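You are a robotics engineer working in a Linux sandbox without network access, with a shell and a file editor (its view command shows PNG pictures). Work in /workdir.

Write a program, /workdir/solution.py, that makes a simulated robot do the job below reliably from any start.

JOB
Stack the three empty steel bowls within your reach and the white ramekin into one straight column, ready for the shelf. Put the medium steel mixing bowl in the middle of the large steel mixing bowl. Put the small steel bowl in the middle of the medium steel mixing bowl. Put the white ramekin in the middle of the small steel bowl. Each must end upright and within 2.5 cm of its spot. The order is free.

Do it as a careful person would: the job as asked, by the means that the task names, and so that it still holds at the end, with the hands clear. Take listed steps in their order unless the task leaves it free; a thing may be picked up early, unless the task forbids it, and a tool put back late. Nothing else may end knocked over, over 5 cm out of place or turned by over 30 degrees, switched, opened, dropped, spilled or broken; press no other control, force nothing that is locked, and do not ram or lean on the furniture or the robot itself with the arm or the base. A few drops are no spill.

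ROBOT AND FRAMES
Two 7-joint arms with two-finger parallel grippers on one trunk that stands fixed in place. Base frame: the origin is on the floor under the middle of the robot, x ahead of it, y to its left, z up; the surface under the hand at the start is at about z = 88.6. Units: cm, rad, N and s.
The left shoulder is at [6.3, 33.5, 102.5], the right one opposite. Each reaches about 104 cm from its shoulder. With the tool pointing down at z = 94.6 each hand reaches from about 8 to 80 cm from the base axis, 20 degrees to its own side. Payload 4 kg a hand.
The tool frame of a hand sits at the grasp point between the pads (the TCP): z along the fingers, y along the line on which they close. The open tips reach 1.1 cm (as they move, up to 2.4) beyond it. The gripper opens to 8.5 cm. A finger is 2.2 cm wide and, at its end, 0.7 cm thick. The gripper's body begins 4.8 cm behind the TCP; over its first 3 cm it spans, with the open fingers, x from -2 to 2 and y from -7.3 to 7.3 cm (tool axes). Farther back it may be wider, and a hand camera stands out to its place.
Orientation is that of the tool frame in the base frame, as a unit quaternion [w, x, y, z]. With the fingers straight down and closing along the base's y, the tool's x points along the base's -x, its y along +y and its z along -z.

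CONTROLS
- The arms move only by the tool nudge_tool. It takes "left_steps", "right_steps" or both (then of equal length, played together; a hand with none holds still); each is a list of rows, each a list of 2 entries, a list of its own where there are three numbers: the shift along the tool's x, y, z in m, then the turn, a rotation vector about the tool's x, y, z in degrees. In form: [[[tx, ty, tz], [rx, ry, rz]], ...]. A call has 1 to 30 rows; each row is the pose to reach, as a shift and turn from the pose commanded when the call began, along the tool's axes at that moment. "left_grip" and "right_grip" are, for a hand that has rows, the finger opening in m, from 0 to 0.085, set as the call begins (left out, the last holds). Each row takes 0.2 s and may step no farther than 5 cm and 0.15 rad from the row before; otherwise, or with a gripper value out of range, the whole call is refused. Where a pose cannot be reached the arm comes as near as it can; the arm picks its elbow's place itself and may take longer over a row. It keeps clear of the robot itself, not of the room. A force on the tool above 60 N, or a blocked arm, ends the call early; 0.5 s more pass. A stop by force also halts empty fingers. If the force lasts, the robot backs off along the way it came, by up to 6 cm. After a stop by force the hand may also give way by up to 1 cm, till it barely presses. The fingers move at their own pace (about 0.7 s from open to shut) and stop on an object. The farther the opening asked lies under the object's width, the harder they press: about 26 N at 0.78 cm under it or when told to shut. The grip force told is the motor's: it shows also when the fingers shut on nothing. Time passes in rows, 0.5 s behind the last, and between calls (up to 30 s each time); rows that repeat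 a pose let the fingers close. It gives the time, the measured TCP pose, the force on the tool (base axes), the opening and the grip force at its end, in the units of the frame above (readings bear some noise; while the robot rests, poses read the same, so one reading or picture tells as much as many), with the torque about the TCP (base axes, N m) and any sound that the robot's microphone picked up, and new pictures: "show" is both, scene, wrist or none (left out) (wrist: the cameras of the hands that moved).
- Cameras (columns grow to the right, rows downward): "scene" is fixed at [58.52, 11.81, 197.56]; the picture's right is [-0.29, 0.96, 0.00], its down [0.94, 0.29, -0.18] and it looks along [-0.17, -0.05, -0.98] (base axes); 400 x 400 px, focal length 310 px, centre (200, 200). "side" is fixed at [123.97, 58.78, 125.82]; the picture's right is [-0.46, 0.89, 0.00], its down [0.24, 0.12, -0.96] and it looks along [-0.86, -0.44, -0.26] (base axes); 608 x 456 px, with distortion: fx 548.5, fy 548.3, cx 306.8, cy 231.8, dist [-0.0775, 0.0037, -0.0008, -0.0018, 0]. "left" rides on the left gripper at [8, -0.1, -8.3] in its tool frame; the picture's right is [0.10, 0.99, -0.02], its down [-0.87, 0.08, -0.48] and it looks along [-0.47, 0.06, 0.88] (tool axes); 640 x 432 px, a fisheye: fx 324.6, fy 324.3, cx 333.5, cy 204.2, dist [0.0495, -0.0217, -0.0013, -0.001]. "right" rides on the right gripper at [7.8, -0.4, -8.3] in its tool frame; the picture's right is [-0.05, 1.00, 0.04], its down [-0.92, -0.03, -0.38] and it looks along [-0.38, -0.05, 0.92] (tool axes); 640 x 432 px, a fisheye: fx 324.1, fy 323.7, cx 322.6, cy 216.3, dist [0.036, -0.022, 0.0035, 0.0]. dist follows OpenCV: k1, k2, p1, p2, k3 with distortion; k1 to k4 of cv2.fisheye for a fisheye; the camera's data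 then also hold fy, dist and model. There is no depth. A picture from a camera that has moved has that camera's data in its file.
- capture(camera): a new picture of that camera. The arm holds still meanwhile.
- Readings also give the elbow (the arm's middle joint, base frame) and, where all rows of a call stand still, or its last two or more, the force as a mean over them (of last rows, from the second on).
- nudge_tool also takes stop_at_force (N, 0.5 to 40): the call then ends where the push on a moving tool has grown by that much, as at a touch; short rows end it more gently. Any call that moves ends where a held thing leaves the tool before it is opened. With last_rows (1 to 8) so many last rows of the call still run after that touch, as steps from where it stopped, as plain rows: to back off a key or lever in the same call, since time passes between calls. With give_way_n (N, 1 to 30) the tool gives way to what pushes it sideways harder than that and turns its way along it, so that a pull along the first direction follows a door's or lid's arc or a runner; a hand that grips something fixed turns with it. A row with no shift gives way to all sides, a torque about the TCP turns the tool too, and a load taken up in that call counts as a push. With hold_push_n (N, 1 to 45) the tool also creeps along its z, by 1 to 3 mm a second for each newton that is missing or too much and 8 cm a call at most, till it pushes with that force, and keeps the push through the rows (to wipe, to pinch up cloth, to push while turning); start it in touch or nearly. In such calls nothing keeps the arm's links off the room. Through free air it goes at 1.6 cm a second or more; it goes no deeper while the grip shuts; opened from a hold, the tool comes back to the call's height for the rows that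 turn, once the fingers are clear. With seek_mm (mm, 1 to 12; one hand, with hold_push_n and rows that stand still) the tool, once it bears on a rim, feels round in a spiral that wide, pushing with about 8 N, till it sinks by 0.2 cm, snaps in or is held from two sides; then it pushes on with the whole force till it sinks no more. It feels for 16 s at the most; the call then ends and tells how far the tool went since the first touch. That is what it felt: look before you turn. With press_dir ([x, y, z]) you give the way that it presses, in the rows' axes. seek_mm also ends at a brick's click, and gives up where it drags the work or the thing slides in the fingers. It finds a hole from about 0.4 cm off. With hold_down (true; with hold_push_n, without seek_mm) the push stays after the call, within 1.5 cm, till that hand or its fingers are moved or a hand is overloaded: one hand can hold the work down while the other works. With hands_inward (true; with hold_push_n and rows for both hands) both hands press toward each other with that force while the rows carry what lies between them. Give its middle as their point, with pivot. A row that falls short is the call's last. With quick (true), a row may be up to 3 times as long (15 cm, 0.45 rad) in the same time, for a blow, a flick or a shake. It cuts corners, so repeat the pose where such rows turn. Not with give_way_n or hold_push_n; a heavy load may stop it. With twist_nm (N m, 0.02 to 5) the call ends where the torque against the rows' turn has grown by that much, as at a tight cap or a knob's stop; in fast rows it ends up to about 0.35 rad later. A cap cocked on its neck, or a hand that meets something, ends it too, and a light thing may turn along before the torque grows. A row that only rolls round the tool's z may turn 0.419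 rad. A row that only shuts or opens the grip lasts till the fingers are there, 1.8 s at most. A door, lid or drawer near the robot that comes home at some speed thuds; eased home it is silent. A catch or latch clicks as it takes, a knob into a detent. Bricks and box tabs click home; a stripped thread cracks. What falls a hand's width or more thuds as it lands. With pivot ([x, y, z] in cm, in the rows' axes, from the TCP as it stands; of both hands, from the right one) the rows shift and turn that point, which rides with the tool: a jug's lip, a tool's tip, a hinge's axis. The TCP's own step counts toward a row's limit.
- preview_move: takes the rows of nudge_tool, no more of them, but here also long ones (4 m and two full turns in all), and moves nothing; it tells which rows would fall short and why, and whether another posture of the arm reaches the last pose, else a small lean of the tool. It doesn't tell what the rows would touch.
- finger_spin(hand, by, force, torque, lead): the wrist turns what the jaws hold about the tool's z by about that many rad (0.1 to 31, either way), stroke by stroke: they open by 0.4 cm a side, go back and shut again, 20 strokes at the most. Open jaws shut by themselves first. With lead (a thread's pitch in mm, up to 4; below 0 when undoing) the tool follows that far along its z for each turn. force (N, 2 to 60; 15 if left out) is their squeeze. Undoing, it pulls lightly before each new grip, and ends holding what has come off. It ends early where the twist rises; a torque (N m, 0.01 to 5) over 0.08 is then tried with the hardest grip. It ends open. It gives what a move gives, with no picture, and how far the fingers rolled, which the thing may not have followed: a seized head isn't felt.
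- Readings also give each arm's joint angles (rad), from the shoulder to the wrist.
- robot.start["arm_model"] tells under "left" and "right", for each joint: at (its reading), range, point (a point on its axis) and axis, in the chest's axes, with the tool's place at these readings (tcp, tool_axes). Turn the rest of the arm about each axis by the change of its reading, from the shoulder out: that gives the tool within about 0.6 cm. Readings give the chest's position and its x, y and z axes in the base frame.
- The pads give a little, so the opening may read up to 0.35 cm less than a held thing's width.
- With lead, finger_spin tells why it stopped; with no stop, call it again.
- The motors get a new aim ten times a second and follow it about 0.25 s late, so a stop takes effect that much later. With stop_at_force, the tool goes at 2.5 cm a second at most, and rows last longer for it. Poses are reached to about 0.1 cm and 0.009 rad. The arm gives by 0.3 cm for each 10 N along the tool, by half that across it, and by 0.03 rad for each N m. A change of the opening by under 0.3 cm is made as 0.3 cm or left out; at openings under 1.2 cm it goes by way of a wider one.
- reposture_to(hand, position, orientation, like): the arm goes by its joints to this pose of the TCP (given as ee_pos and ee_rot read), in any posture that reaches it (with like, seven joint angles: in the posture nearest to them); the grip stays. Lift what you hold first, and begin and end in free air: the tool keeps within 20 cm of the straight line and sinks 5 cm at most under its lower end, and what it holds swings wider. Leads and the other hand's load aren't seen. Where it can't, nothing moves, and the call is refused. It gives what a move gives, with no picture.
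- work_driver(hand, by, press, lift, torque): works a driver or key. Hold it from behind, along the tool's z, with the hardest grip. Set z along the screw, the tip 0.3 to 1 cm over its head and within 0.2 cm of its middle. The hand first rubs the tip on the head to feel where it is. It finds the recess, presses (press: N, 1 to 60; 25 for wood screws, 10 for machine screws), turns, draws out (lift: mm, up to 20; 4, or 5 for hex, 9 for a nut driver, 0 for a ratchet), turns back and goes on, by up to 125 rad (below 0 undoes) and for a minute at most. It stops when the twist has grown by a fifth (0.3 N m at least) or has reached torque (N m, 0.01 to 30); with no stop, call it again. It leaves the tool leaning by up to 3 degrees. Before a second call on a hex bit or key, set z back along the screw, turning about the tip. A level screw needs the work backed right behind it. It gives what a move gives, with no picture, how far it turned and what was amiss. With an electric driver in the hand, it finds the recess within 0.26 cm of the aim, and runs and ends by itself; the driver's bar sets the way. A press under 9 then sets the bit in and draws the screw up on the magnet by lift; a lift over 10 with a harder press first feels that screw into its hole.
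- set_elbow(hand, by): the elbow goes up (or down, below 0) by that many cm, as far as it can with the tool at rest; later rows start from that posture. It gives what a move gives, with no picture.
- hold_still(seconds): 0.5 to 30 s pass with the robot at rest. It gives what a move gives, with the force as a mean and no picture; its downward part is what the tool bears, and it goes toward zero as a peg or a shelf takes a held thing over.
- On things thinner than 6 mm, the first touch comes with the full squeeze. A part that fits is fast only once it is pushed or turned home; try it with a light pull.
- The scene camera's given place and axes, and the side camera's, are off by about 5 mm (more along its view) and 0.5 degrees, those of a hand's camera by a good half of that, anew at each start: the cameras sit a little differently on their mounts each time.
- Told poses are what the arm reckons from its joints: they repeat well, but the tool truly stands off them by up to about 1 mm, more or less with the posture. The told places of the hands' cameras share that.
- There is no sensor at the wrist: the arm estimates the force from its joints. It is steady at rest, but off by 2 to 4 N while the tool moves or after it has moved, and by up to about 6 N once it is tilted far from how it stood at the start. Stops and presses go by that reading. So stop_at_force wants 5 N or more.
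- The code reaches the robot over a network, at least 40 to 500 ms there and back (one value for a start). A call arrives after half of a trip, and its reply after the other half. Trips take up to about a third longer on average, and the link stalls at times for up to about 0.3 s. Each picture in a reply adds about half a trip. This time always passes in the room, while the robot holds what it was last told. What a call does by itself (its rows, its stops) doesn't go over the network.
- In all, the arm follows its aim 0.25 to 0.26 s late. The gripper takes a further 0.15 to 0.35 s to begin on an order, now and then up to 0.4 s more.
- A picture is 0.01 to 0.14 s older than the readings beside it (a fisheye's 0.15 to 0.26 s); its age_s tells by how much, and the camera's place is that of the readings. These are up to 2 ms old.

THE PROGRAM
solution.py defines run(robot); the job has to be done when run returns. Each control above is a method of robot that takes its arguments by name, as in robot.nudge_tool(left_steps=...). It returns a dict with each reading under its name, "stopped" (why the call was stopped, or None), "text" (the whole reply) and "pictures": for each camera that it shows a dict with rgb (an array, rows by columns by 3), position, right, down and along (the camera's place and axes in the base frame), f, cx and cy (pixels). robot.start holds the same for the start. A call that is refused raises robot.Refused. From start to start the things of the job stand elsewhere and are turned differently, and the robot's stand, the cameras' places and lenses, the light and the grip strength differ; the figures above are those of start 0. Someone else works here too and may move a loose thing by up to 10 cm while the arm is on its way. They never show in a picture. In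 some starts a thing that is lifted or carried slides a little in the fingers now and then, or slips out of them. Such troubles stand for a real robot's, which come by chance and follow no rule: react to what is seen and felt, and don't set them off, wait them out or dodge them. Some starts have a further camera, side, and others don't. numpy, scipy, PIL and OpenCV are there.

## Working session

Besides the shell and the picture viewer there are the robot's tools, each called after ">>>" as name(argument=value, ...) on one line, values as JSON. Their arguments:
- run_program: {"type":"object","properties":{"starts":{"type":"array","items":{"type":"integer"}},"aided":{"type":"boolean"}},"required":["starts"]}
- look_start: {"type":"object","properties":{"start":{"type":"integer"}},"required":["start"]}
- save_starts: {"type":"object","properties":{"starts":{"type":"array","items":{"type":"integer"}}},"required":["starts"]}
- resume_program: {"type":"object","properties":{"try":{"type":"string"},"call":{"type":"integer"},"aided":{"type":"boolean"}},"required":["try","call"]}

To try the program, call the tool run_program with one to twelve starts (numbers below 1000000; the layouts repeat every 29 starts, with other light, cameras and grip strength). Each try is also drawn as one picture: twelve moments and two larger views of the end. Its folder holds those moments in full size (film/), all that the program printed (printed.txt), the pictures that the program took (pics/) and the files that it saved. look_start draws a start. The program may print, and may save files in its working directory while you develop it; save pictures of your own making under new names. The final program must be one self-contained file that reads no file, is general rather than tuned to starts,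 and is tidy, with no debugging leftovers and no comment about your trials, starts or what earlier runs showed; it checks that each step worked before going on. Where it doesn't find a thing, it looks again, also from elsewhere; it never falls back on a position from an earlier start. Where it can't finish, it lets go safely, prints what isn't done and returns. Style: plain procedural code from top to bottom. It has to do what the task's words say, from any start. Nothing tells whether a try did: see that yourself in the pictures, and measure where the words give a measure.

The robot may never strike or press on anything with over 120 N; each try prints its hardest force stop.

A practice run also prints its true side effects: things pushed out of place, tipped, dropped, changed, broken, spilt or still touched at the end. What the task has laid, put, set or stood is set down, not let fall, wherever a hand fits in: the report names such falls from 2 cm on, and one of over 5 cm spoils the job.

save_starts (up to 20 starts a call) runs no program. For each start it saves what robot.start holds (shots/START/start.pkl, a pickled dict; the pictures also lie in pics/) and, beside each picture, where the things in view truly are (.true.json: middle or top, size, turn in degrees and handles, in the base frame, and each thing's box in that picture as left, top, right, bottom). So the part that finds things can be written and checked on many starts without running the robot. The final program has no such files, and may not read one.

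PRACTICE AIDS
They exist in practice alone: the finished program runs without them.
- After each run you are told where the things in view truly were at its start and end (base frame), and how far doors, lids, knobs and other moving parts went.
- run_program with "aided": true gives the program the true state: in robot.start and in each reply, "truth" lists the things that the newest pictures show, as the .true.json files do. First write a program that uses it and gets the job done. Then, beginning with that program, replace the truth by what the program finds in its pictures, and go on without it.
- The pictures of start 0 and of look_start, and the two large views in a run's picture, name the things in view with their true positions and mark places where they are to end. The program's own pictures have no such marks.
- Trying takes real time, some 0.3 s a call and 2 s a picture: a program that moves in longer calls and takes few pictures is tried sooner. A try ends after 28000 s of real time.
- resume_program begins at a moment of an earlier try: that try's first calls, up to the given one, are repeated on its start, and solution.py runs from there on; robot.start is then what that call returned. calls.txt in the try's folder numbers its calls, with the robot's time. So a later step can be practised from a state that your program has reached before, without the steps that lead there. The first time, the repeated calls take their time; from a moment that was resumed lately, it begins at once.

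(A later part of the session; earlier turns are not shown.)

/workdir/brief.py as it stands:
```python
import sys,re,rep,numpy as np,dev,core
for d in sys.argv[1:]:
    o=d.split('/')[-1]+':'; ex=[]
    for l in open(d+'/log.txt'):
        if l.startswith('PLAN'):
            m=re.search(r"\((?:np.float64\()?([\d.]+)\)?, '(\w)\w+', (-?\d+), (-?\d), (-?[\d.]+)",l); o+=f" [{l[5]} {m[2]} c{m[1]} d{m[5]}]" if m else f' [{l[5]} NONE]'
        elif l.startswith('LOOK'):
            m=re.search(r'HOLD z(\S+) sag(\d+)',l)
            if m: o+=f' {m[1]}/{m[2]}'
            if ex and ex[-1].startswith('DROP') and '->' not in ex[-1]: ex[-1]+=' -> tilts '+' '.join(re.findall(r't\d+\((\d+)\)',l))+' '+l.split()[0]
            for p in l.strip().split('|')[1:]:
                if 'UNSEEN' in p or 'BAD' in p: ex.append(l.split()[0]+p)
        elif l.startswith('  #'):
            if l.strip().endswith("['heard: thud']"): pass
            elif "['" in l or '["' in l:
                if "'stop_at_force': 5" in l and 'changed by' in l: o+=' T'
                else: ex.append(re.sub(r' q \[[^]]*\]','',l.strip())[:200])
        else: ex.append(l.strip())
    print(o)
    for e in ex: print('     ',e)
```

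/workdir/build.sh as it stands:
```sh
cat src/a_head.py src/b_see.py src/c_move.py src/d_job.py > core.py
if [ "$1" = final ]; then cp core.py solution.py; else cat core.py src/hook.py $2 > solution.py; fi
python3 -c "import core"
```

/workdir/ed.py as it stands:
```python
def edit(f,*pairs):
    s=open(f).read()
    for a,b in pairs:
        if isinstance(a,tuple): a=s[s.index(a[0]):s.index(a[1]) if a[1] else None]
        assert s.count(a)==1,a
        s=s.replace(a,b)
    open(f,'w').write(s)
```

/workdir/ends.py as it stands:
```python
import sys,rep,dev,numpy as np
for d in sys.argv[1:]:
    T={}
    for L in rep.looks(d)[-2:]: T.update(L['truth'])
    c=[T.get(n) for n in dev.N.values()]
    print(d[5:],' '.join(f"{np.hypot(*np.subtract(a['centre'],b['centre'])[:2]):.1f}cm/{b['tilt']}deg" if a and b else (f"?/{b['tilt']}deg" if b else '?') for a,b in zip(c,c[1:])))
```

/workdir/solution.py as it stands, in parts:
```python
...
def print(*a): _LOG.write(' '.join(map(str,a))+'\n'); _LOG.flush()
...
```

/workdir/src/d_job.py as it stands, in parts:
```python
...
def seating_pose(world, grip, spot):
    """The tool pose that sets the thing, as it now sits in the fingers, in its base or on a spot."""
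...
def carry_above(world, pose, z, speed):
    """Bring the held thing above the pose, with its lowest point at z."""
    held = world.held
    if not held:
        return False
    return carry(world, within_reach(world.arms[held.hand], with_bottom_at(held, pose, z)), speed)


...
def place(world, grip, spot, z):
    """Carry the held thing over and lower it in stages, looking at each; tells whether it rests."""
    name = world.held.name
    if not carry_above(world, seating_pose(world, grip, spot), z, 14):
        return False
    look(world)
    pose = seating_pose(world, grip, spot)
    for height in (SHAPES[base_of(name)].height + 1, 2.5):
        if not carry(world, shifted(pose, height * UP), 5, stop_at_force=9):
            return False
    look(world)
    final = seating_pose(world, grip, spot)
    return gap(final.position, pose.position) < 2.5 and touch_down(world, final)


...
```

>>> run_program(starts=[73,88,89,90,91,92,93,94], aided=true)

```text
start 73: the program ran to its end; ended at 273 s after 161 calls; force stops 0; side effects: none; picture: runs/017_start73/film.png
truly, at the start (base frame, cm): steel mixing bowl middle [65.1, 13.9, 94.3], turned -180.0 degrees; line bowl top [42.5, -27.5, 90.2], turned 101.0 degrees; small steel bowl middle [43.8, 24.6, 92.6], turned 6.0 degrees; bowl m top [65.1, 13.9, 90.2], turned -180.0 degrees; ramekin middle [34.3, 10.8, 92.0], turned 92.0 degrees; bowl s top [43.8, 24.6, 90.2], turned 6.0 degrees; large steel mixing bowl middle [42.5, -27.5, 95.6], turned 101.0 degrees; red tumbler middle [46.6, 43.5, 96.6], turned -146.0 degrees
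truly, at the end (base frame, cm): steel mixing bowl middle [42.8, -27.6, 94.7], turned 146.0 degrees; line bowl top [42.8, -27.5, 90.2], turned 101.0 degrees; small steel bowl middle [43.7, -27.2, 93.4], turned -59.0 degrees; bowl m top [42.8, -27.6, 90.6], turned 146.0 degrees; ramekin middle [43.7, -27.4, 94.1], turned 39.0 degrees; bowl s top [43.7, -27.2, 91.0], turned -59.0 degrees; red tumbler middle [46.6, 43.5, 96.6], turned -146.0 degrees; white vinegar bottle middle [40.9, 63.1, 102.3], turned 136.0 degrees; large steel mixing bowl middle [42.8, -27.5, 95.6], turned 101.0 degrees; garlic powder jar middle [69.7, -35.5, 98.9], turned -118.0 degrees

start 88: the program ran to its end; ended at 257 s after 162 calls; force stops 0; side effects: none; picture: runs/017_start88/film.png
truly, at the start (base frame, cm): steel mixing bowl middle [62.5, -1.7, 94.2], turned -104.0 degrees; line bowl top [49.1, -34.8, 90.1], turned 173.0 degrees; small steel bowl middle [37.7, 9.9, 92.5], turned 169.0 degrees; bowl m top [62.5, -1.7, 90.1], turned -104.0 degrees; ramekin middle [36.2, -6.5, 91.9], turned 36.0 degrees; bowl s top [37.7, 9.9, 90.1], turned 169.0 degrees; large steel mixing bowl middle [49.1, -34.8, 95.5], turned 173.0 degrees; red tumbler middle [41.0, 36.0, 96.5], turned 125.0 degrees
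truly, at the end (base frame, cm): steel mixing bowl middle [49.0, -35.0, 94.6], turned -135.0 degrees; line bowl top [49.0, -34.9, 90.1], turned 173.0 degrees; small steel bowl middle [49.0, -34.9, 93.3], turned 110.0 degrees; bowl m top [49.0, -35.0, 90.5], turned -135.0 degrees; ramekin middle [48.9, -34.9, 94.0], turned -16.0 degrees; bowl s top [49.0, -34.9, 90.9], turned 110.0 degrees; red tumbler middle [41.0, 36.0, 96.5], turned 125.0 degrees; white vinegar bottle middle [45.3, 54.4, 101.9], turned 122.0 degrees; large steel mixing bowl middle [49.0, -34.9, 95.5], turned 173.0 degrees

start 89: the program ran to its end; ended at 319 s after 167 calls; force stops 0; side effects: none; picture: runs/017_start89/film.png
truly, at the start (base frame, cm): steel mixing bowl middle [72.6, 8.7, 93.3], turned 172.0 degrees; line bowl top [46.7, -23.7, 89.3], turned 16.0 degrees; small steel bowl middle [44.4, 20.9, 91.6], turned 63.0 degrees; bowl m top [72.6, 8.7, 89.3], turned 172.0 degrees; ramekin middle [49.5, 1.0, 91.0], turned -164.0 degrees; bowl s top [44.4, 20.9, 89.3], turned 63.0 degrees; large steel mixing bowl middle [46.7, -23.7, 94.7], turned 16.0 degrees; red tumbler middle [40.2, 38.5, 95.6], turned 147.0 degrees
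truly, at the end (base frame, cm): steel mixing bowl middle [46.9, -23.9, 93.7], turned 143.0 degrees; line bowl top [46.9, -24.1, 89.3], turned 17.0 degrees; small steel bowl middle [46.6, -24.4, 92.5], turned 34.0 degrees; bowl m top [46.9, -23.9, 89.7], turned 143.0 degrees; ramekin middle [46.5, -24.4, 93.1], turned -138.0 degrees; bowl s top [46.6, -24.4, 90.1], turned 34.0 degrees; red tumbler middle [40.2, 38.5, 95.6], turned 147.0 degrees; white vinegar bottle middle [39.5, 59.7, 101.5], turned 148.0 degrees; large steel mixing bowl middle [46.9, -24.1, 94.7], turned 17.0 degrees

start 90: the program ran to its end; ended at 244 s after 139 calls; force stops 0; side effects: none; picture: runs/017_start90/film.png
truly, at the start (base frame, cm): steel mixing bowl middle [75.1, 24.6, 94.0], turned -88.0 degrees; line bowl top [46.4, -10.4, 89.9], turned -167.0 degrees; small steel bowl middle [32.5, 36.8, 92.3], turned -12.0 degrees; bowl m top [75.1, 24.6, 89.9], turned -88.0 degrees; ramekin middle [31.2, 13.2, 91.7], turned 22.0 degrees; bowl s top [32.5, 36.8, 89.9], turned -12.0 degrees; red tumbler middle [36.6, 54.8, 96.3], turned -157.0 degrees; large steel mixing bowl middle [46.4, -10.4, 95.3], turned -167.0 degrees; white vinegar bottle middle [36.8, 69.8, 102.6], turned -159.0 degrees
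truly, at the end (base frame, cm): steel mixing bowl middle [46.2, -10.0, 94.4], turned -126.0 degrees; line bowl top [46.3, -10.1, 89.9], turned -167.0 degrees; small steel bowl middle [46.6, -9.9, 93.1], turned -158.0 degrees; bowl m top [46.2, -10.0, 90.3], turned -126.0 degrees; ramekin middle [46.5, -10.0, 93.8], turned 0.0 degrees; bowl s top [46.6, -9.9, 90.7], turned -158.0 degrees; red tumbler middle [36.6, 54.8, 96.3], turned -157.0 degrees; white vinegar bottle middle [36.8, 69.8, 102.6], turned -159.0 degrees

start 91: the program ran to its end; ended at 252 s after 141 calls; force stops 0; side effects: none; picture: runs/017_start91/film.png
truly, at the start (base frame, cm): steel mixing bowl middle [58.4, 5.9, 93.2], turned -7.0 degrees; line bowl top [48.9, -25.2, 89.1], turned 8.0 degrees; small steel bowl middle [34.5, 20.3, 91.5], turned 168.0 degrees; bowl m top [58.4, 5.9, 89.1], turned -7.0 degrees; ramekin middle [32.2, 0.2, 90.8], turned -143.0 degrees; bowl s top [34.5, 20.3, 89.1], turned 168.0 degrees; large steel mixing bowl middle [48.9, -25.2, 94.5], turned 8.0 degrees; red tumbler middle [40.7, 43.4, 95.5], turned -163.0 degrees
truly, at the end (base frame, cm): steel mixing bowl middle [48.9, -25.4, 93.6], turned -13.0 degrees; line bowl top [49.1, -25.2, 89.1], turned 8.0 degrees; small steel bowl middle [49.5, -25.4, 92.3], turned 122.0 degrees; bowl m top [48.9, -25.4, 89.6], turned -13.0 degrees; ramekin middle [49.4, -25.4, 93.0], turned 159.0 degrees; bowl s top [49.5, -25.4, 90.0], turned 122.0 degrees; red tumbler middle [40.7, 43.4, 95.5], turned -163.0 degrees; white vinegar bottle middle [35.0, 58.3, 100.9], turned 145.0 degrees; large steel mixing bowl middle [49.1, -25.2, 94.5], turned 8.0 degrees; garlic powder jar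 middle [68.5, -40.5, 99.3], turned -109.0 degrees

start 92: the program ran to its end; ended at 349 s after 162 calls; force stops 0; side effects: none; picture: runs/017_start92/film.png
truly, at the start (base frame, cm): steel mixing bowl middle [74.7, 2.4, 94.4], turned -163.0 degrees; line bowl top [52.5, -29.9, 90.4], turned -172.0 degrees; small steel bowl middle [46.3, 14.5, 92.7], turned -174.0 degrees; bowl m top [74.7, 2.4, 90.4], turned -163.0 degrees; ramekin middle [37.2, -4.9, 92.1], turned -164.0 degrees; bowl s top [46.3, 14.5, 90.4], turned -174.0 degrees; large steel mixing bowl middle [52.5, -29.9, 95.8], turned -172.0 degrees; red tumbler middle [45.5, 39.4, 96.7], turned 172.0 degrees; garlic powder jar middle [76.4, -38.4, 100.4], turned -78.0 degrees
truly, at the end (base frame, cm): steel mixing bowl middle [52.3, -29.7, 94.8], turned 168.0 degrees; line bowl top [52.6, -29.9, 90.4], turned -171.0 degrees; small steel bowl middle [52.7, -29.7, 93.6], turned -155.0 degrees; bowl m top [52.3, -29.7, 90.8], turned 168.0 degrees; ramekin middle [52.8, -29.8, 94.2], turned 154.0 degrees; bowl s top [52.7, -29.7, 91.2], turned -155.0 degrees; white vinegar bottle middle [44.5, 56.1, 103.0], turned -168.0 degrees; red tumbler middle [45.5, 39.4, 96.7], turned 172.0 degrees; large steel mixing bowl middle [52.6, -29.9, 95.8], turned -171.0 degrees

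start 93: the program ran to its end; ended at 240 s after 142 calls; force stops 0; side effects: none; picture: runs/017_start93/film.png
truly, at the start (base frame, cm): steel mixing bowl middle [66.4, 14.2, 93.0], turned -180.0 degrees; line bowl top [54.7, -24.8, 88.9], turned 79.0 degrees; small steel bowl middle [42.0, 19.8, 91.3], turned 18.0 degrees; bowl m top [66.4, 14.2, 88.9], turned -180.0 degrees; ramekin middle [43.4, 2.4, 90.7], turned -73.0 degrees; bowl s top [42.0, 19.8, 88.9], turned 18.0 degrees; large steel mixing bowl middle [54.7, -24.8, 94.3], turned 79.0 degrees; red tumbler middle [37.4, 36.2, 95.3], turned -138.0 degrees
truly, at the end (base frame, cm): steel mixing bowl middle [54.9, -24.6, 93.4], turned 154.0 degrees; line bowl top [55.0, -24.8, 88.9], turned 79.0 degrees; small steel bowl middle [54.8, -24.3, 92.1], turned -12.0 degrees; bowl m top [54.9, -24.6, 89.4], turned 154.0 degrees; ramekin middle [54.8, -24.2, 92.8], turned -98.0 degrees; bowl s top [54.8, -24.2, 89.8], turned -12.0 degrees; red tumbler middle [37.4, 36.2, 95.3], turned -138.0 degrees; white vinegar bottle middle [39.6, 60.3, 100.2], turned -156.0 degrees; large steel mixing bowl middle [55.0, -24.8, 94.3], turned 79.0 degrees

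start 94: the program ran to its end; ended at 234 s after 143 calls; force stops 0; side effects: none; picture: runs/017_start94/film.png
truly, at the start (base frame, cm): steel mixing bowl middle [67.3, 21.8, 93.2], turned -179.0 degrees; line bowl top [54.3, -16.7, 89.2], turned 160.0 degrees; small steel bowl middle [43.3, 32.3, 91.6], turned 92.0 degrees; bowl m top [67.3, 21.8, 89.2], turned -179.0 degrees; ramekin middle [48.1, 18.8, 90.9], turned -14.0 degrees; bowl s top [43.3, 32.3, 89.2], turned 92.0 degrees; large steel mixing bowl middle [54.3, -16.7, 94.6], turned 160.0 degrees; red tumbler middle [43.8, 50.6, 95.6], turned -160.0 degrees
truly, at the end (base frame, cm): steel mixing bowl middle [53.8, -16.6, 93.6], turned -178.0 degrees; line bowl top [54.0, -16.6, 89.2], turned 159.0 degrees; small steel bowl middle [54.3, -16.6, 92.4], turned 9.0 degrees; bowl m top [53.8, -16.6, 89.6], turned -178.0 degrees; ramekin middle [54.3, -16.7, 93.0], turned -59.0 degrees; bowl s top [54.3, -16.6, 90.0], turned 9.0 degrees; red tumbler middle [43.8, 50.6, 95.6], turned -160.0 degrees; white vinegar bottle middle [42.0, 63.3, 101.1], turned 180.0 degrees; large steel mixing bowl middle [54.0, -16.6, 94.6], turned 159.0 degrees
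```

```bash
cd /workdir && python3 ends.py runs/017_*; python3 brief.py runs/017_* | grep -v -e Done: | cut -c1-220
```

```text
017_start73 0.1cm/0deg 1.0cm/0deg 0.2cm/3deg
017_start88 0.1cm/0deg 0.1cm/0deg 0.1cm/3deg
017_start89 0.2cm/0deg 0.6cm/0deg 0.1cm/1deg
017_start90 0.1cm/0deg 0.4cm/0deg 0.1cm/3deg
017_start91 0.3cm/0deg 0.6cm/0deg 0.1cm/2deg
017_start92 0.4cm/0deg 0.4cm/0deg 0.1cm/1deg
017_start93 0.2cm/0deg 0.3cm/0deg 0.1cm/2deg
017_start94 0.2cm/0deg 0.5cm/0deg 0.1cm/2deg
017_start73: [m r c0.6 d1.8] -1.9/1 -1.4/3 -1.5/3 T [s r c2.2 d0.5] -0.4/2 -0.0/2 -0.1/1 T [r r c0.1 d0.6] [r r c1.1 d0.6] -0.6/1 -0.9/6 -0.7/4 T
      LOOK13 s 0.43/0.11 t1(0) e-0.2-0.1+1.0 BAD 
017_start88: [m r c0.0 d1.8] [m r c0.5 d1.8] -1.7/1 -1.8/1 -1.8/2 T [s r c0.0 d0.5] -0.3/1 -0.6/1 -0.5/0 T [r r c0.0 d0.6] -0.5/1 -0.6/1 -0.5/2 T
017_start89: [m l c0.3 d1.8] [m l c0.8 d1.8] -1.2/4 -0.6/5 -0.8/5 T [s r c0.1 d0.5] -0.4/4 -0.6/5 -0.7/4 T [r r c1.2 d0.6] -0.6/3 0.3/3 0.3/3 T
017_start90: [m l c0.0 d1.8] -1.9/0 -1.8/0 -1.8/0 T [s l c1.0 d0.5] -0.5/0 -0.9/7 -0.9/9 T [r r c0.1 d0.6] -0.4/0 -0.1/4 0.1/4 T
      LOOK2 r 0.35/0.30 t2(0) e+46.4+9.9+0.9 BAD
      LOOK4 s 0.38/0.03 t2(0) e+0.4+0.3-0.9 BAD 
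      LOOK5 s UNSEEN 0.28/0.22 t2(0) e+0.4+0.3-0.9 
      LOOK10 s* UNSEEN 0.35/0.22 t2(7) e-0.7+0.5+0.0 
      LOOK12 r UNSEEN 0.17/0.16 t0(0) e+0.1-0.3-0.1 HOLD z-0.9 sag9 lean19
017_start91: [m r c0.0 d1.8] -1.3/3 -1.4/3 -1.1/4 T [s r c0.0 d0.5] -0.6/3 -1.2/5 -0.8/5 T [r r c0.0 d0.6] -0.6/1 -0.8/1 -0.7/1 T
017_start92: [m r c0.4 d1.8] -1.8/1 -1.7/0 -1.7/1 T [s r c0.0 d0.5] [s r c0.4 d0.5] -0.5/8 -1.0/9 -0.9/9 T [r r c0.0 d0.6] -0.5/1 -0.6/1 -0.4/1 T
      LOOK3 r UNSEEN 0.22/0.20 t3(0) e+0.4+0.1-0.2 HOLD z-1.8 sag1 lean22
017_start93: [m r c0.1 d1.8] -1.9/1 -1.5/2 -0.8/4 T [s r c0.0 d0.5] -0.8/7 -0.7/7 -0.9/7 T [r r c0.0 d0.6] -0.7/0 -0.9/2 -0.8/1 T
017_start94: [m l c0.4 d1.8] -1.9/1 -2.0/1 -1.9/1 T [s l c1.2 d0.5] -0.2/3 -0.5/4 -0.7/3 T [r r c5.0 d0.6] -0.7/2 -0.7/2 -0.5/4 T
      #138 229.1 nudge r n5  [51.02, -16.88, 121.8] F [2.0, -0.9, -1.5] w 1.88 0.1 ['right hand out of reach, approached as far as the arm can: row 4 (row 4: joint 6 at its end (1 is at the shoulder); short
```

```bash
cd /workdir && cat > e7.py <<'E'
from ed import edit
edit('src/d_job.py',
('''    pose = seating_pose(world, grip, spot)
    for height in''','''    pose = seating_pose(world, grip, spot)
    if not carry_above(world, pose, z, 8):
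        return False
    for height in'''))
E
python3 e7.py; sh build.sh final; awk 'length>110{print FILENAME": "FNR": "length}' solution.py; python3 - <<'E'
import ast,re
s=open('/workdir/solution.py').read(); t=ast.parse(s)
names=[n.name for n in t.body if isinstance(n,ast.FunctionDef)]+[n.targets[0].id for n in t.body if isinstance(n,ast.Assign)]
print('unused',[n for n in names if len(re.findall(r'\b'+n+r'\b',s))<2], 'dups',{n for n in names if names.count(n)>1})
print([l for l in s.split('\n') if re.search(r'open\(|truth|pickle|print\(|sleep',l)])
E
sed -n 1,75p solution.py
```

```text
unused ['run'] dups set()
['    print(f"The {held.name} slipped out of the fingers.")', '        print(f"Not done: the {name} is not seen to stand in the middle of the {base_of(name)}.")', '        print("Done: the bowls and the ramekin stand in one column.")']
"""Nest the medium bowl, the small bowl and the ramekin in the large bowl.

Each thing is found by fitting the circular band of its rim to the edges in all cameras. It is
pinched by its wall, measured again in the hand, centred over its base and set down by touch.
Lengths are in cm and angles in rad, in the base frame.
"""
from collections import namedtuple
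from itertools import product
from types import SimpleNamespace

import cv2
import numpy as np
from scipy.linalg import block_diag
from scipy.spatial import cKDTree
from scipy.spatial.transform import Rotation

# Nominal radii of the rim band and of the foot, and the height; the true scale is measured.
Shape = namedtuple("Shape", "outer inner foot height")
SHAPES = {
    "large bowl": Shape(16.97, 16.13, 6.8, 11.6),
    "medium bowl": Shape(13.47, 12.78, 5.5, 8.9),
    "small bowl": Shape(6.92, 6.52, 2.8, 5.5),
    "ramekin": Shape(4.28, 3.86, 4.1, 4.2),
}
NAMES = list(SHAPES)                   # from the bottom of the column to its top

# How a thing is pinched: the radius of the pinch at the rim, the fingers' lean out of the thing
# and pitch along its rim, the TCP's depth under the rim, the opening to come with, the room that
# the hand needs, and a cost. The first holds best; the others are for a thing close to another.
Pinch = namedtuple("Pinch", "radius lean pitch depth opening room cost")
PINCHES = {
    "medium bowl": [Pinch(12.5, 0.38, 0.0, 1.8, 5.0, 0.3, 0),
                    Pinch(12.2, 0.08, 0.0, -0.5, 2.6, -0.6, 12)],
    "small bowl": [Pinch(6.5, 0.30, 0.0, 0.5, 4.0, 0.3, 0),
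                   Pinch(6.3, 0.15, 0.0, -0.4, 2.4, -0.4, 12)],
    "ramekin": [Pinch(3.9, 0.05, 0.0, 0.6, 3.6, 0.3, 0),
                Pinch(3.8, 0.05, 0.45, 0.2, 3.0, 0.0, 10),
                Pinch(3.7, 0.05, 0.0, -0.6, 2.2, -0.4, 12)],
}

# How a thing is set down: its foot's height over that of its base, and how far the pinched side
# is tipped up meanwhile to keep the outer finger off the base.
Seating = namedtuple("Seating", "height tip")
SEATINGS = {
    "medium bowl": Seating(0.4, 0.14),
    "small bowl": Seating(0.4, 0.12),
    "ramekin": Seating(1.3, 0.07),
}

Rim = namedtuple("Rim", "centre axis scale")
Fit = namedtuple("Fit", "support rim errors covariance")
Pose = namedtuple("Pose", "position axes")
Grip = namedtuple("Grip", "cost hand pinch bearing side")

HANDS = {"left": 1, "right": -1}       # sign of y on that hand's side
CAMERAS = {"scene": 1.0, "side": 1.0, "left": 0.6, "right": 0.6}   # relative mounting error
UP = np.array([0.0, 0.0, 1.0])
ROUGH_COUNTER_Z = 89.0                 # only seeds the first search
WORK_AREA = ((20.0, -55.0), (100.0, 58.0))
SHARED_AREA = ((36.0, -15.0), (62.0, 24.0))                        # what both hands reach well
EDGE_BINS = 12
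TRACK_SUPPORT = 0.25                   # confirms a thing where it is expected
FIND_SUPPORT = 0.35                    # finds a thing in a new place
MAX_OFFSET = 1.7                       # from the middle of the base, for a thing to count as placed
MAX_TILT = 0.16
MAX_SAG = 0.25                         # of a thing in the fingers
MAX_STRETCH = 71.5                     # from shoulder to wrist
FINGERTIP = 2.4                        # beyond the TCP, when shut
HOVER_HEIGHT = 24.0                    # of an empty hand over the counter
WATCH_HEIGHT = 35.0
WATCH_PLACES = ((36, 42), (42, 24), (52, 36), (34, 55))            # x, and y to the hand's own side
MAX_TRANSFERS = 20


# ---------------------------------------------------------------- geometry
```

>>> run_program(starts=[20,21,22,23,24,25,26,27,28])

```text
start 20: the program ran to its end; ended at 262 s after 141 calls; force stops 0; side effects: none; picture: runs/018_start20/film.png
truly, at the start (base frame, cm): steel mixing bowl middle [72.4, 28.4, 94.3], turned 89.0 degrees; line bowl top [48.1, -14.0, 90.3], turned -55.0 degrees; small steel bowl middle [37.9, 38.6, 92.7], turned 165.0 degrees; bowl m top [72.4, 28.4, 90.3], turned 89.0 degrees; ramekin middle [35.7, 25.1, 92.0], turned 166.0 degrees; bowl s top [37.9, 38.6, 90.3], turned 165.0 degrees; red tumbler middle [29.6, 50.3, 96.6], turned -156.0 degrees; large steel mixing bowl middle [48.1, -14.0, 95.7], turned -55.0 degrees; white vinegar bottle middle [31.4, 64.5, 102.0], turned -164.0 degrees
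truly, at the end (base frame, cm): steel mixing bowl middle [47.9, -14.4, 94.8], turned 44.0 degrees; line bowl top [48.2, -14.2, 90.3], turned -55.0 degrees; small steel bowl middle [48.1, -14.6, 93.5], turned 66.0 degrees; bowl m top [47.9, -14.5, 90.7], turned 44.0 degrees; ramekin middle [48.0, -14.7, 94.2], turned 111.0 degrees; bowl s top [48.1, -14.6, 91.1], turned 66.0 degrees; red tumbler middle [29.6, 50.3, 96.6], turned -156.0 degrees; white vinegar bottle middle [31.4, 64.5, 102.0], turned -164.0 degrees; large steel mixing bowl middle [48.2, -14.2, 95.7], turned -55.0 degrees
Done: the bowls and the ramekin stand in one column.

start 21: the program ran to its end; ended at 322 s after 150 calls; force stops 0; side effects: none; picture: runs/018_start21/film.png
truly, at the start (base frame, cm): steel mixing bowl middle [67.9, 19.6, 93.1], turned 175.0 degrees; line bowl top [54.0, -18.9, 89.0], turned 136.0 degrees; small steel bowl middle [42.8, 32.3, 91.4], turned -102.0 degrees; bowl m top [67.9, 19.6, 89.0], turned 175.0 degrees; ramekin middle [43.4, 16.2, 90.8], turned 143.0 degrees; bowl s top [42.8, 32.3, 89.0], turned -102.0 degrees; large steel mixing bowl middle [54.0, -18.9, 94.4], turned 136.0 degrees; red tumbler middle [41.3, 49.2, 95.4], turned 171.0 degrees; white vinegar bottle middle [35.7, 63.0, 100.3], turned -130.0 degrees
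truly, at the end (base frame, cm): steel mixing bowl middle [54.1, -19.0, 93.5], turned 150.0 degrees; line bowl top [54.1, -19.0, 89.0], turned 135.0 degrees; small steel bowl middle [54.4, -19.1, 92.2], turned 156.0 degrees; bowl m top [54.1, -19.0, 89.4], turned 150.0 degrees; ramekin middle [54.5, -19.3, 92.9], turned 106.0 degrees; bowl s top [54.4, -19.1, 89.8], turned 156.0 degrees; red tumbler middle [41.3, 49.2, 95.4], turned 171.0 degrees; white vinegar bottle middle [35.7, 63.0, 100.3], turned -130.0 degrees; large steel mixing bowl middle [54.1, -19.0, 94.4], turned 135.0 degrees
Done: the bowls and the ramekin stand in one column.

start 22: the program ran to its end; ended at 258 s after 142 calls; force stops 0; side effects: none; picture: runs/018_start22/film.png
truly, at the start (base frame, cm): steel mixing bowl middle [72.4, 11.9, 93.9], turned -108.0 degrees; line bowl top [53.7, -24.4, 89.9], turned 89.0 degrees; small steel bowl middle [46.1, 23.9, 92.3], turned -34.0 degrees; bowl m top [72.4, 11.9, 89.9], turned -108.0 degrees; ramekin middle [38.2, 6.5, 91.6], turned -132.0 degrees; bowl s top [46.1, 23.9, 89.9], turned -34.0 degrees; red tumbler middle [42.7, 39.4, 96.3], turned 153.0 degrees; large steel mixing bowl middle [53.7, -24.4, 95.3], turned 89.0 degrees
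truly, at the end (base frame, cm): steel mixing bowl middle [53.6, -24.6, 94.3], turned -130.0 degrees; line bowl top [53.7, -24.5, 89.9], turned 89.0 degrees; small steel bowl middle [53.5, -24.6, 93.1], turned -82.0 degrees; bowl m top [53.6, -24.6, 90.3], turned -130.0 degrees; ramekin middle [53.3, -24.6, 93.7], turned -178.0 degrees; bowl s top [53.5, -24.6, 90.7], turned -82.0 degrees; red tumbler middle [42.7, 39.4, 96.3], turned 153.0 degrees; white vinegar bottle middle [45.5, 59.6, 102.0], turned -144.0 degrees; large steel mixing bowl middle [53.7, -24.5, 95.3], turned 89.0 degrees
Done: the bowls and the ramekin stand in one column.

start 23: the program ran to its end; ended at 258 s after 145 calls; force stops 0; side effects: none; picture: runs/018_start23/film.png
truly, at the start (base frame, cm): steel mixing bowl middle [75.9, 21.8, 94.2], turned 17.0 degrees; line bowl top [49.7, -17.5, 90.2], turned 113.0 degrees; small steel bowl middle [45.0, 27.3, 92.6], turned 179.0 degrees; bowl m top [75.9, 21.8, 90.2], turned 17.0 degrees; ramekin middle [39.8, 9.6, 91.9], turned -31.0 degrees; bowl s top [45.0, 27.3, 90.2], turned 179.0 degrees; large steel mixing bowl middle [49.7, -17.5, 95.6], turned 113.0 degrees; red tumbler middle [36.5, 52.8, 96.6], turned 142.0 degrees
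truly, at the end (base frame, cm): steel mixing bowl middle [49.6, -17.8, 94.6], turned -29.0 degrees; line bowl top [49.9, -17.9, 90.2], turned 112.0 degrees; small steel bowl middle [50.0, -18.0, 93.4], turned 159.0 degrees; bowl m top [49.6, -17.8, 90.6], turned -29.0 degrees; ramekin middle [49.9, -17.9, 94.0], turned -71.0 degrees; bowl s top [50.0, -18.0, 91.0], turned 159.0 degrees; red tumbler middle [36.5, 52.8, 96.6], turned 142.0 degrees; white vinegar bottle middle [29.4, 64.7, 102.8], turned -136.0 degrees; large steel mixing bowl middle [49.9, -17.9, 95.6], turned 112.0 degrees
Done: the bowls and the ramekin stand in one column.

start 24: the program ran to its end; ended at 267 s after 164 calls; force stops 0; side effects: none; picture: runs/018_start24/film.png
truly, at the start (base frame, cm): steel mixing bowl middle [67.1, 2.2, 93.6], turned -37.0 degrees; line bowl top [43.1, -35.2, 89.6], turned -98.0 degrees; small steel bowl middle [37.2, 19.9, 91.9], turned 111.0 degrees; bowl m top [67.1, 2.2, 89.6], turned -37.0 degrees; ramekin middle [36.0, -5.3, 91.3], turned -170.0 degrees; bowl s top [37.2, 19.9, 89.6], turned 111.0 degrees; large steel mixing bowl middle [43.1, -35.2, 95.0], turned -98.0 degrees; red tumbler middle [44.9, 38.4, 95.9], turned 125.0 degrees
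truly, at the end (base frame, cm): steel mixing bowl middle [42.9, -35.3, 94.0], turned -56.0 degrees; line bowl top [43.1, -35.2, 89.6], turned -98.0 degrees; small steel bowl middle [43.3, -35.2, 92.7], turned 59.0 degrees; bowl m top [42.9, -35.3, 90.0], turned -56.0 degrees; ramekin middle [43.3, -35.3, 93.4], turned 147.0 degrees; bowl s top [43.3, -35.2, 90.4], turned 59.0 degrees; white vinegar bottle middle [40.4, 54.1, 101.4], turned 174.0 degrees; red tumbler middle [44.9, 38.4, 95.9], turned 125.0 degrees; large steel mixing bowl middle [43.1, -35.2, 95.0], turned -98.0 degrees
Done: the bowls and the ramekin stand in one column.

start 25: the program ran to its end; ended at 337 s after 207 calls; force stops 0; side effects: none; picture: runs/018_start25/film.png
truly, at the start (base frame, cm): steel mixing bowl middle [67.2, 2.3, 92.9], turned 1.0 degrees; line bowl top [52.9, -33.2, 88.9], turned -103.0 degrees; small steel bowl middle [37.8, 14.7, 91.3], turned 69.0 degrees; bowl m top [67.2, 2.3, 88.9], turned 1.0 degrees; ramekin middle [38.3, -3.3, 90.6], turned 175.0 degrees; bowl s top [37.8, 14.7, 88.9], turned 69.0 degrees; red tumbler middle [42.9, 27.7, 95.3], turned -179.0 degrees; large steel mixing bowl middle [52.9, -33.2, 94.3], turned -103.0 degrees
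truly, at the end (base frame, cm): steel mixing bowl middle [52.6, -33.2, 93.4], turned -25.0 degrees; line bowl top [52.6, -33.3, 88.9], turned -103.0 degrees; small steel bowl middle [52.7, -33.1, 92.1], turned 158.0 degrees; bowl m top [52.6, -33.1, 89.3], turned -25.0 degrees; ramekin middle [52.6, -33.2, 92.8], turned 139.0 degrees; bowl s top [52.7, -33.1, 89.7], turned 158.0 degrees; white vinegar bottle middle [40.2, 58.1, 100.5], turned -175.0 degrees; red tumbler middle [42.9, 27.7, 95.3], turned -179.0 degrees; large steel mixing bowl middle [52.6, -33.3, 94.3], turned -103.0 degrees
Done: the bowls and the ramekin stand in one column.

start 26: the program ran to its end; ended at 243 s after 146 calls; force stops 0; side effects: none; picture: runs/018_start26/film.png
truly, at the start (base frame, cm): steel mixing bowl middle [68.2, 17.5, 92.9], turned 25.0 degrees; line bowl top [50.8, -26.6, 88.8], turned 146.0 degrees; small steel bowl middle [42.4, 27.0, 91.2], turned -168.0 degrees; bowl m top [68.2, 17.5, 88.8], turned 25.0 degrees; ramekin middle [41.0, 7.6, 90.6], turned -16.0 degrees; bowl s top [42.4, 27.0, 88.8], turned -168.0 degrees; red tumbler middle [37.1, 41.9, 95.2], turned 149.0 degrees; large steel mixing bowl middle [50.8, -26.6, 94.2], turned 146.0 degrees; white vinegar bottle middle [45.8, 59.2, 101.1], turned 132.0 degrees
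truly, at the end (base frame, cm): steel mixing bowl middle [50.6, -26.6, 93.3], turned -10.0 degrees; line bowl top [50.7, -26.6, 88.8], turned 146.0 degrees; small steel bowl middle [50.5, -26.4, 92.0], turned 133.0 degrees; bowl m top [50.6, -26.6, 89.2], turned -10.0 degrees; ramekin middle [50.4, -26.2, 92.7], turned -65.0 degrees; bowl s top [50.5, -26.4, 89.6], turned 133.0 degrees; red tumbler middle [37.1, 41.9, 95.2], turned 149.0 degrees; white vinegar bottle middle [45.8, 59.2, 101.1], turned 132.0 degrees; large steel mixing bowl middle [50.7, -26.6, 94.2], turned 146.0 degrees
Done: the bowls and the ramekin stand in one column.

start 27: the program ran to its end; ended at 280 s after 147 calls; force stops 0; side effects: none; picture: runs/018_start27/film.png
truly, at the start (base frame, cm): steel mixing bowl middle [72.5, 8.0, 93.1], turned -93.0 degrees; line bowl top [43.3, -21.9, 89.0], turned -16.0 degrees; small steel bowl middle [39.8, 23.8, 91.4], turned -130.0 degrees; bowl m top [72.5, 8.0, 89.0], turned -93.0 degrees; ramekin middle [41.6, 2.5, 90.7], turned -99.0 degrees; bowl s top [39.8, 23.8, 89.0], turned -130.0 degrees; large steel mixing bowl middle [43.3, -21.9, 94.4], turned -16.0 degrees; red tumbler middle [51.6, 36.8, 95.4], turned 163.0 degrees; garlic powder jar middle [73.6, -32.4, 97.6], turned -110.0 degrees
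truly, at the end (base frame, cm): steel mixing bowl middle [43.1, -21.2, 93.5], turned -125.0 degrees; line bowl top [43.1, -21.5, 89.0], turned -16.0 degrees; small steel bowl middle [43.8, -21.1, 92.2], turned 176.0 degrees; bowl m top [43.1, -21.2, 89.5], turned -125.0 degrees; ramekin middle [43.8, -21.1, 92.9], turned -73.0 degrees; bowl s top [43.8, -21.1, 89.9], turned 176.0 degrees; red tumbler middle [51.6, 36.8, 95.4], turned 163.0 degrees; white vinegar bottle middle [45.2, 64.6, 100.4], turned -149.0 degrees; large steel mixing bowl middle [43.1, -21.5, 94.4], turned -16.0 degrees
Done: the bowls and the ramekin stand in one column.

start 28: the program ran to its end; ended at 288 s after 165 calls; force stops 0; side effects: none; picture: runs/018_start28/film.png
truly, at the start (base frame, cm): steel mixing bowl middle [67.0, 10.2, 94.3], turned 179.0 degrees; line bowl top [51.5, -26.4, 90.3], turned 16.0 degrees; small steel bowl middle [38.8, 18.6, 92.7], turned -39.0 degrees; bowl m top [67.0, 10.2, 90.3], turned 179.0 degrees; ramekin middle [41.3, 3.1, 92.0], turned -172.0 degrees; bowl s top [38.8, 18.6, 90.3], turned -39.0 degrees; red tumbler middle [36.6, 36.8, 96.7], turned 144.0 degrees; large steel mixing bowl middle [51.5, -26.4, 95.7], turned 16.0 degrees; garlic powder jar middle [80.6, -30.6, 99.6], turned -114.0 degrees; white vinegar bottle middle [42.0, 64.9, 102.5], turned -153.0 degrees
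truly, at the end (base frame, cm): steel mixing bowl middle [51.6, -26.6, 94.8], turned 145.0 degrees; line bowl top [51.8, -26.4, 90.3], turned 16.0 degrees; small steel bowl middle [51.8, -26.5, 93.5], turned -96.0 degrees; bowl m top [51.6, -26.6, 90.7], turned 145.0 degrees; ramekin middle [51.8, -26.6, 94.2], turned 158.0 degrees; bowl s top [51.8, -26.5, 91.1], turned -96.0 degrees; red tumbler middle [36.6, 36.8, 96.7], turned 144.0 degrees; white vinegar bottle middle [42.0, 64.9, 102.5], turned -153.0 degrees; large steel mixing bowl middle [51.8, -26.4, 95.7], turned 16.0 degrees
The medium bowl slipped out of the fingers.
Done: the bowls and the ramekin stand in one column.
```

View /workdir/runs/018_start28/film.png

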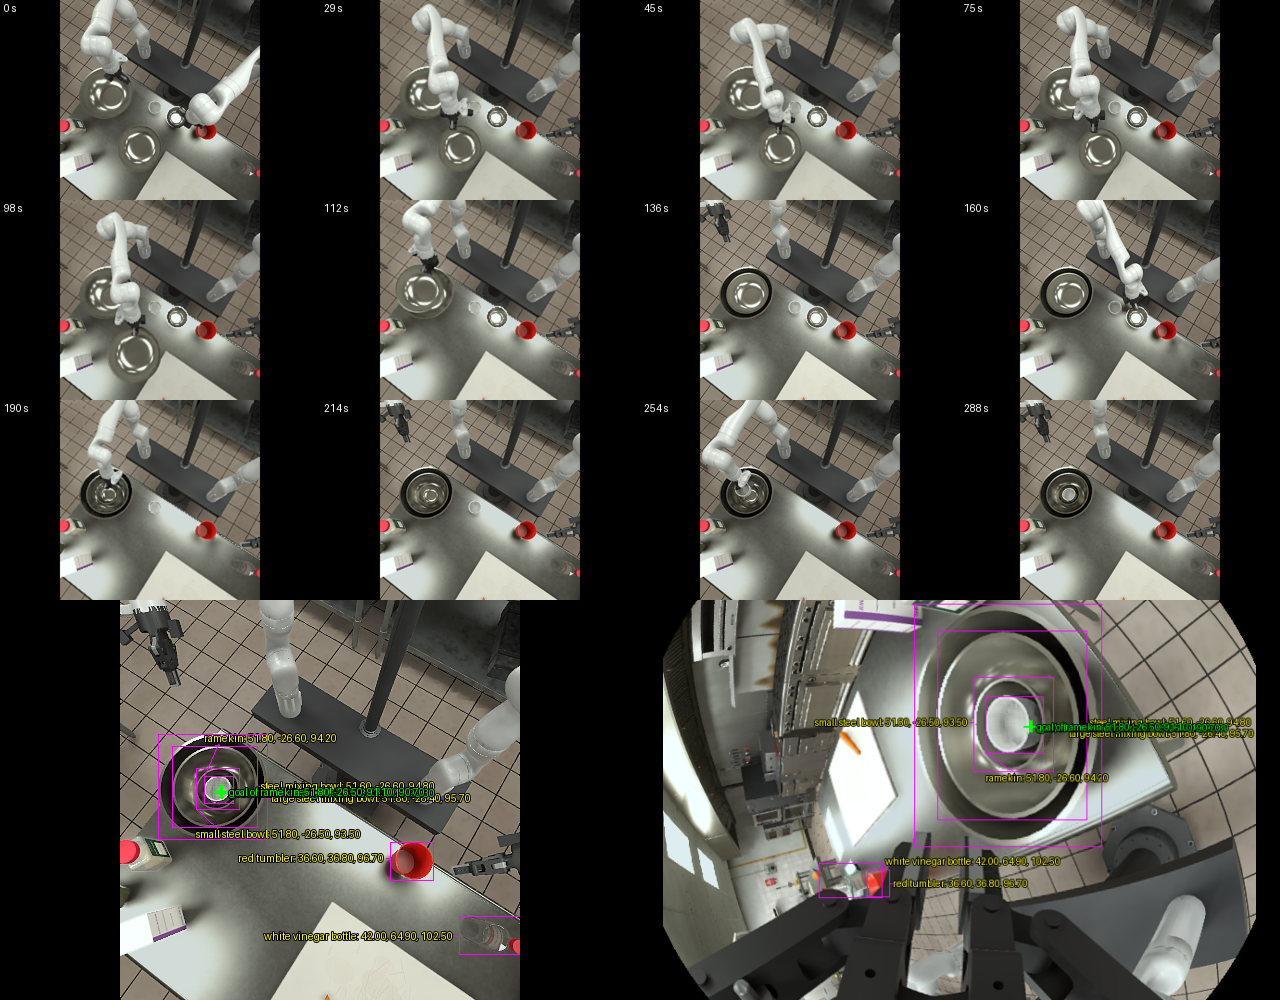

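View /workdir/runs/018_start25/film.png

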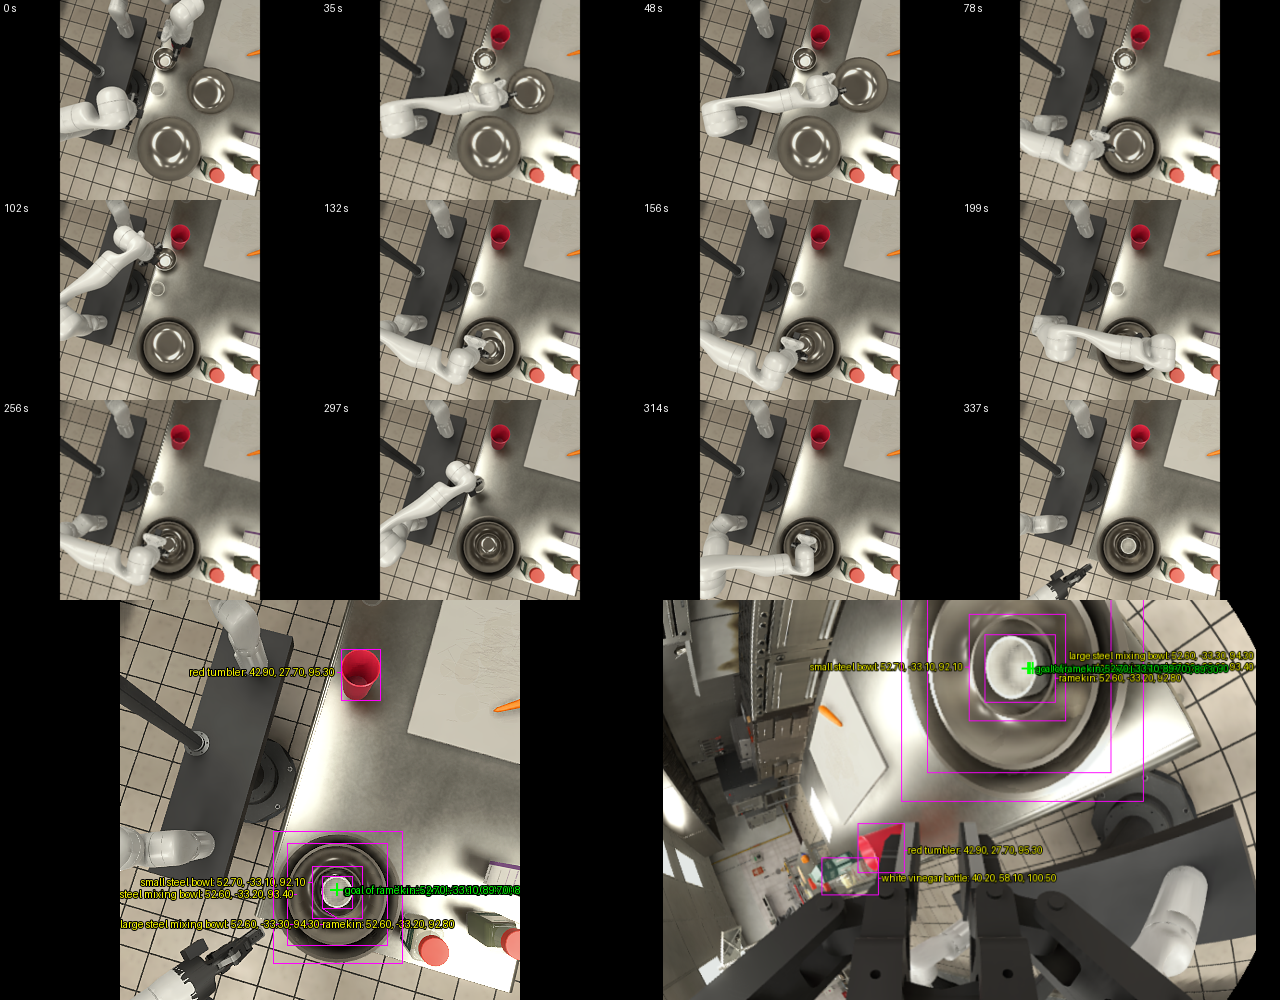

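```bash
cd /workdir && for s in 20 24 25 28; do echo -n "$s: "; awk '{printf "%s", substr($4,1,1)}' runs/018_start$s/calls.txt | sed 's/cccc/L/g'; echo; done; ls runs/018_start2*/pics/000_side.png | wc -l
```

```text
20: nrnnLrnLnLnnnnLnLnnnLnnnnnLnLnLnLnnnnLnLnnnLnnnnnLnLnLnLnnnnLnLnnnLnnnnnLnL
24: nnnnLnLnLnnLnLnLnLnnnnLnLnnnLnnnnnLnLnnnLnLnnnnLnLnnnLnnnnnLrnLnLnLnnnnLnLnnnLnnnnnLnL
25: nnnnLnLnLnnnnLnLnnnLnnnnnLnLnnnLnLnnnnLnLnnnLnnnnnLnnLnnLnnLnnLnnLnLnnnnLnnLnnnLnnnnnLnLnLnLnnnnLnLnnnLnnnnnLnL
28: nrnrLnLnLnnnnnnnrLnLnLnnnnLnLnnnLnnnnnLnLnnnLnLnnnnLnLnnnLnnnnnLnnLnLnLnnnnLnLnnnLnnnnnLnL
9
```

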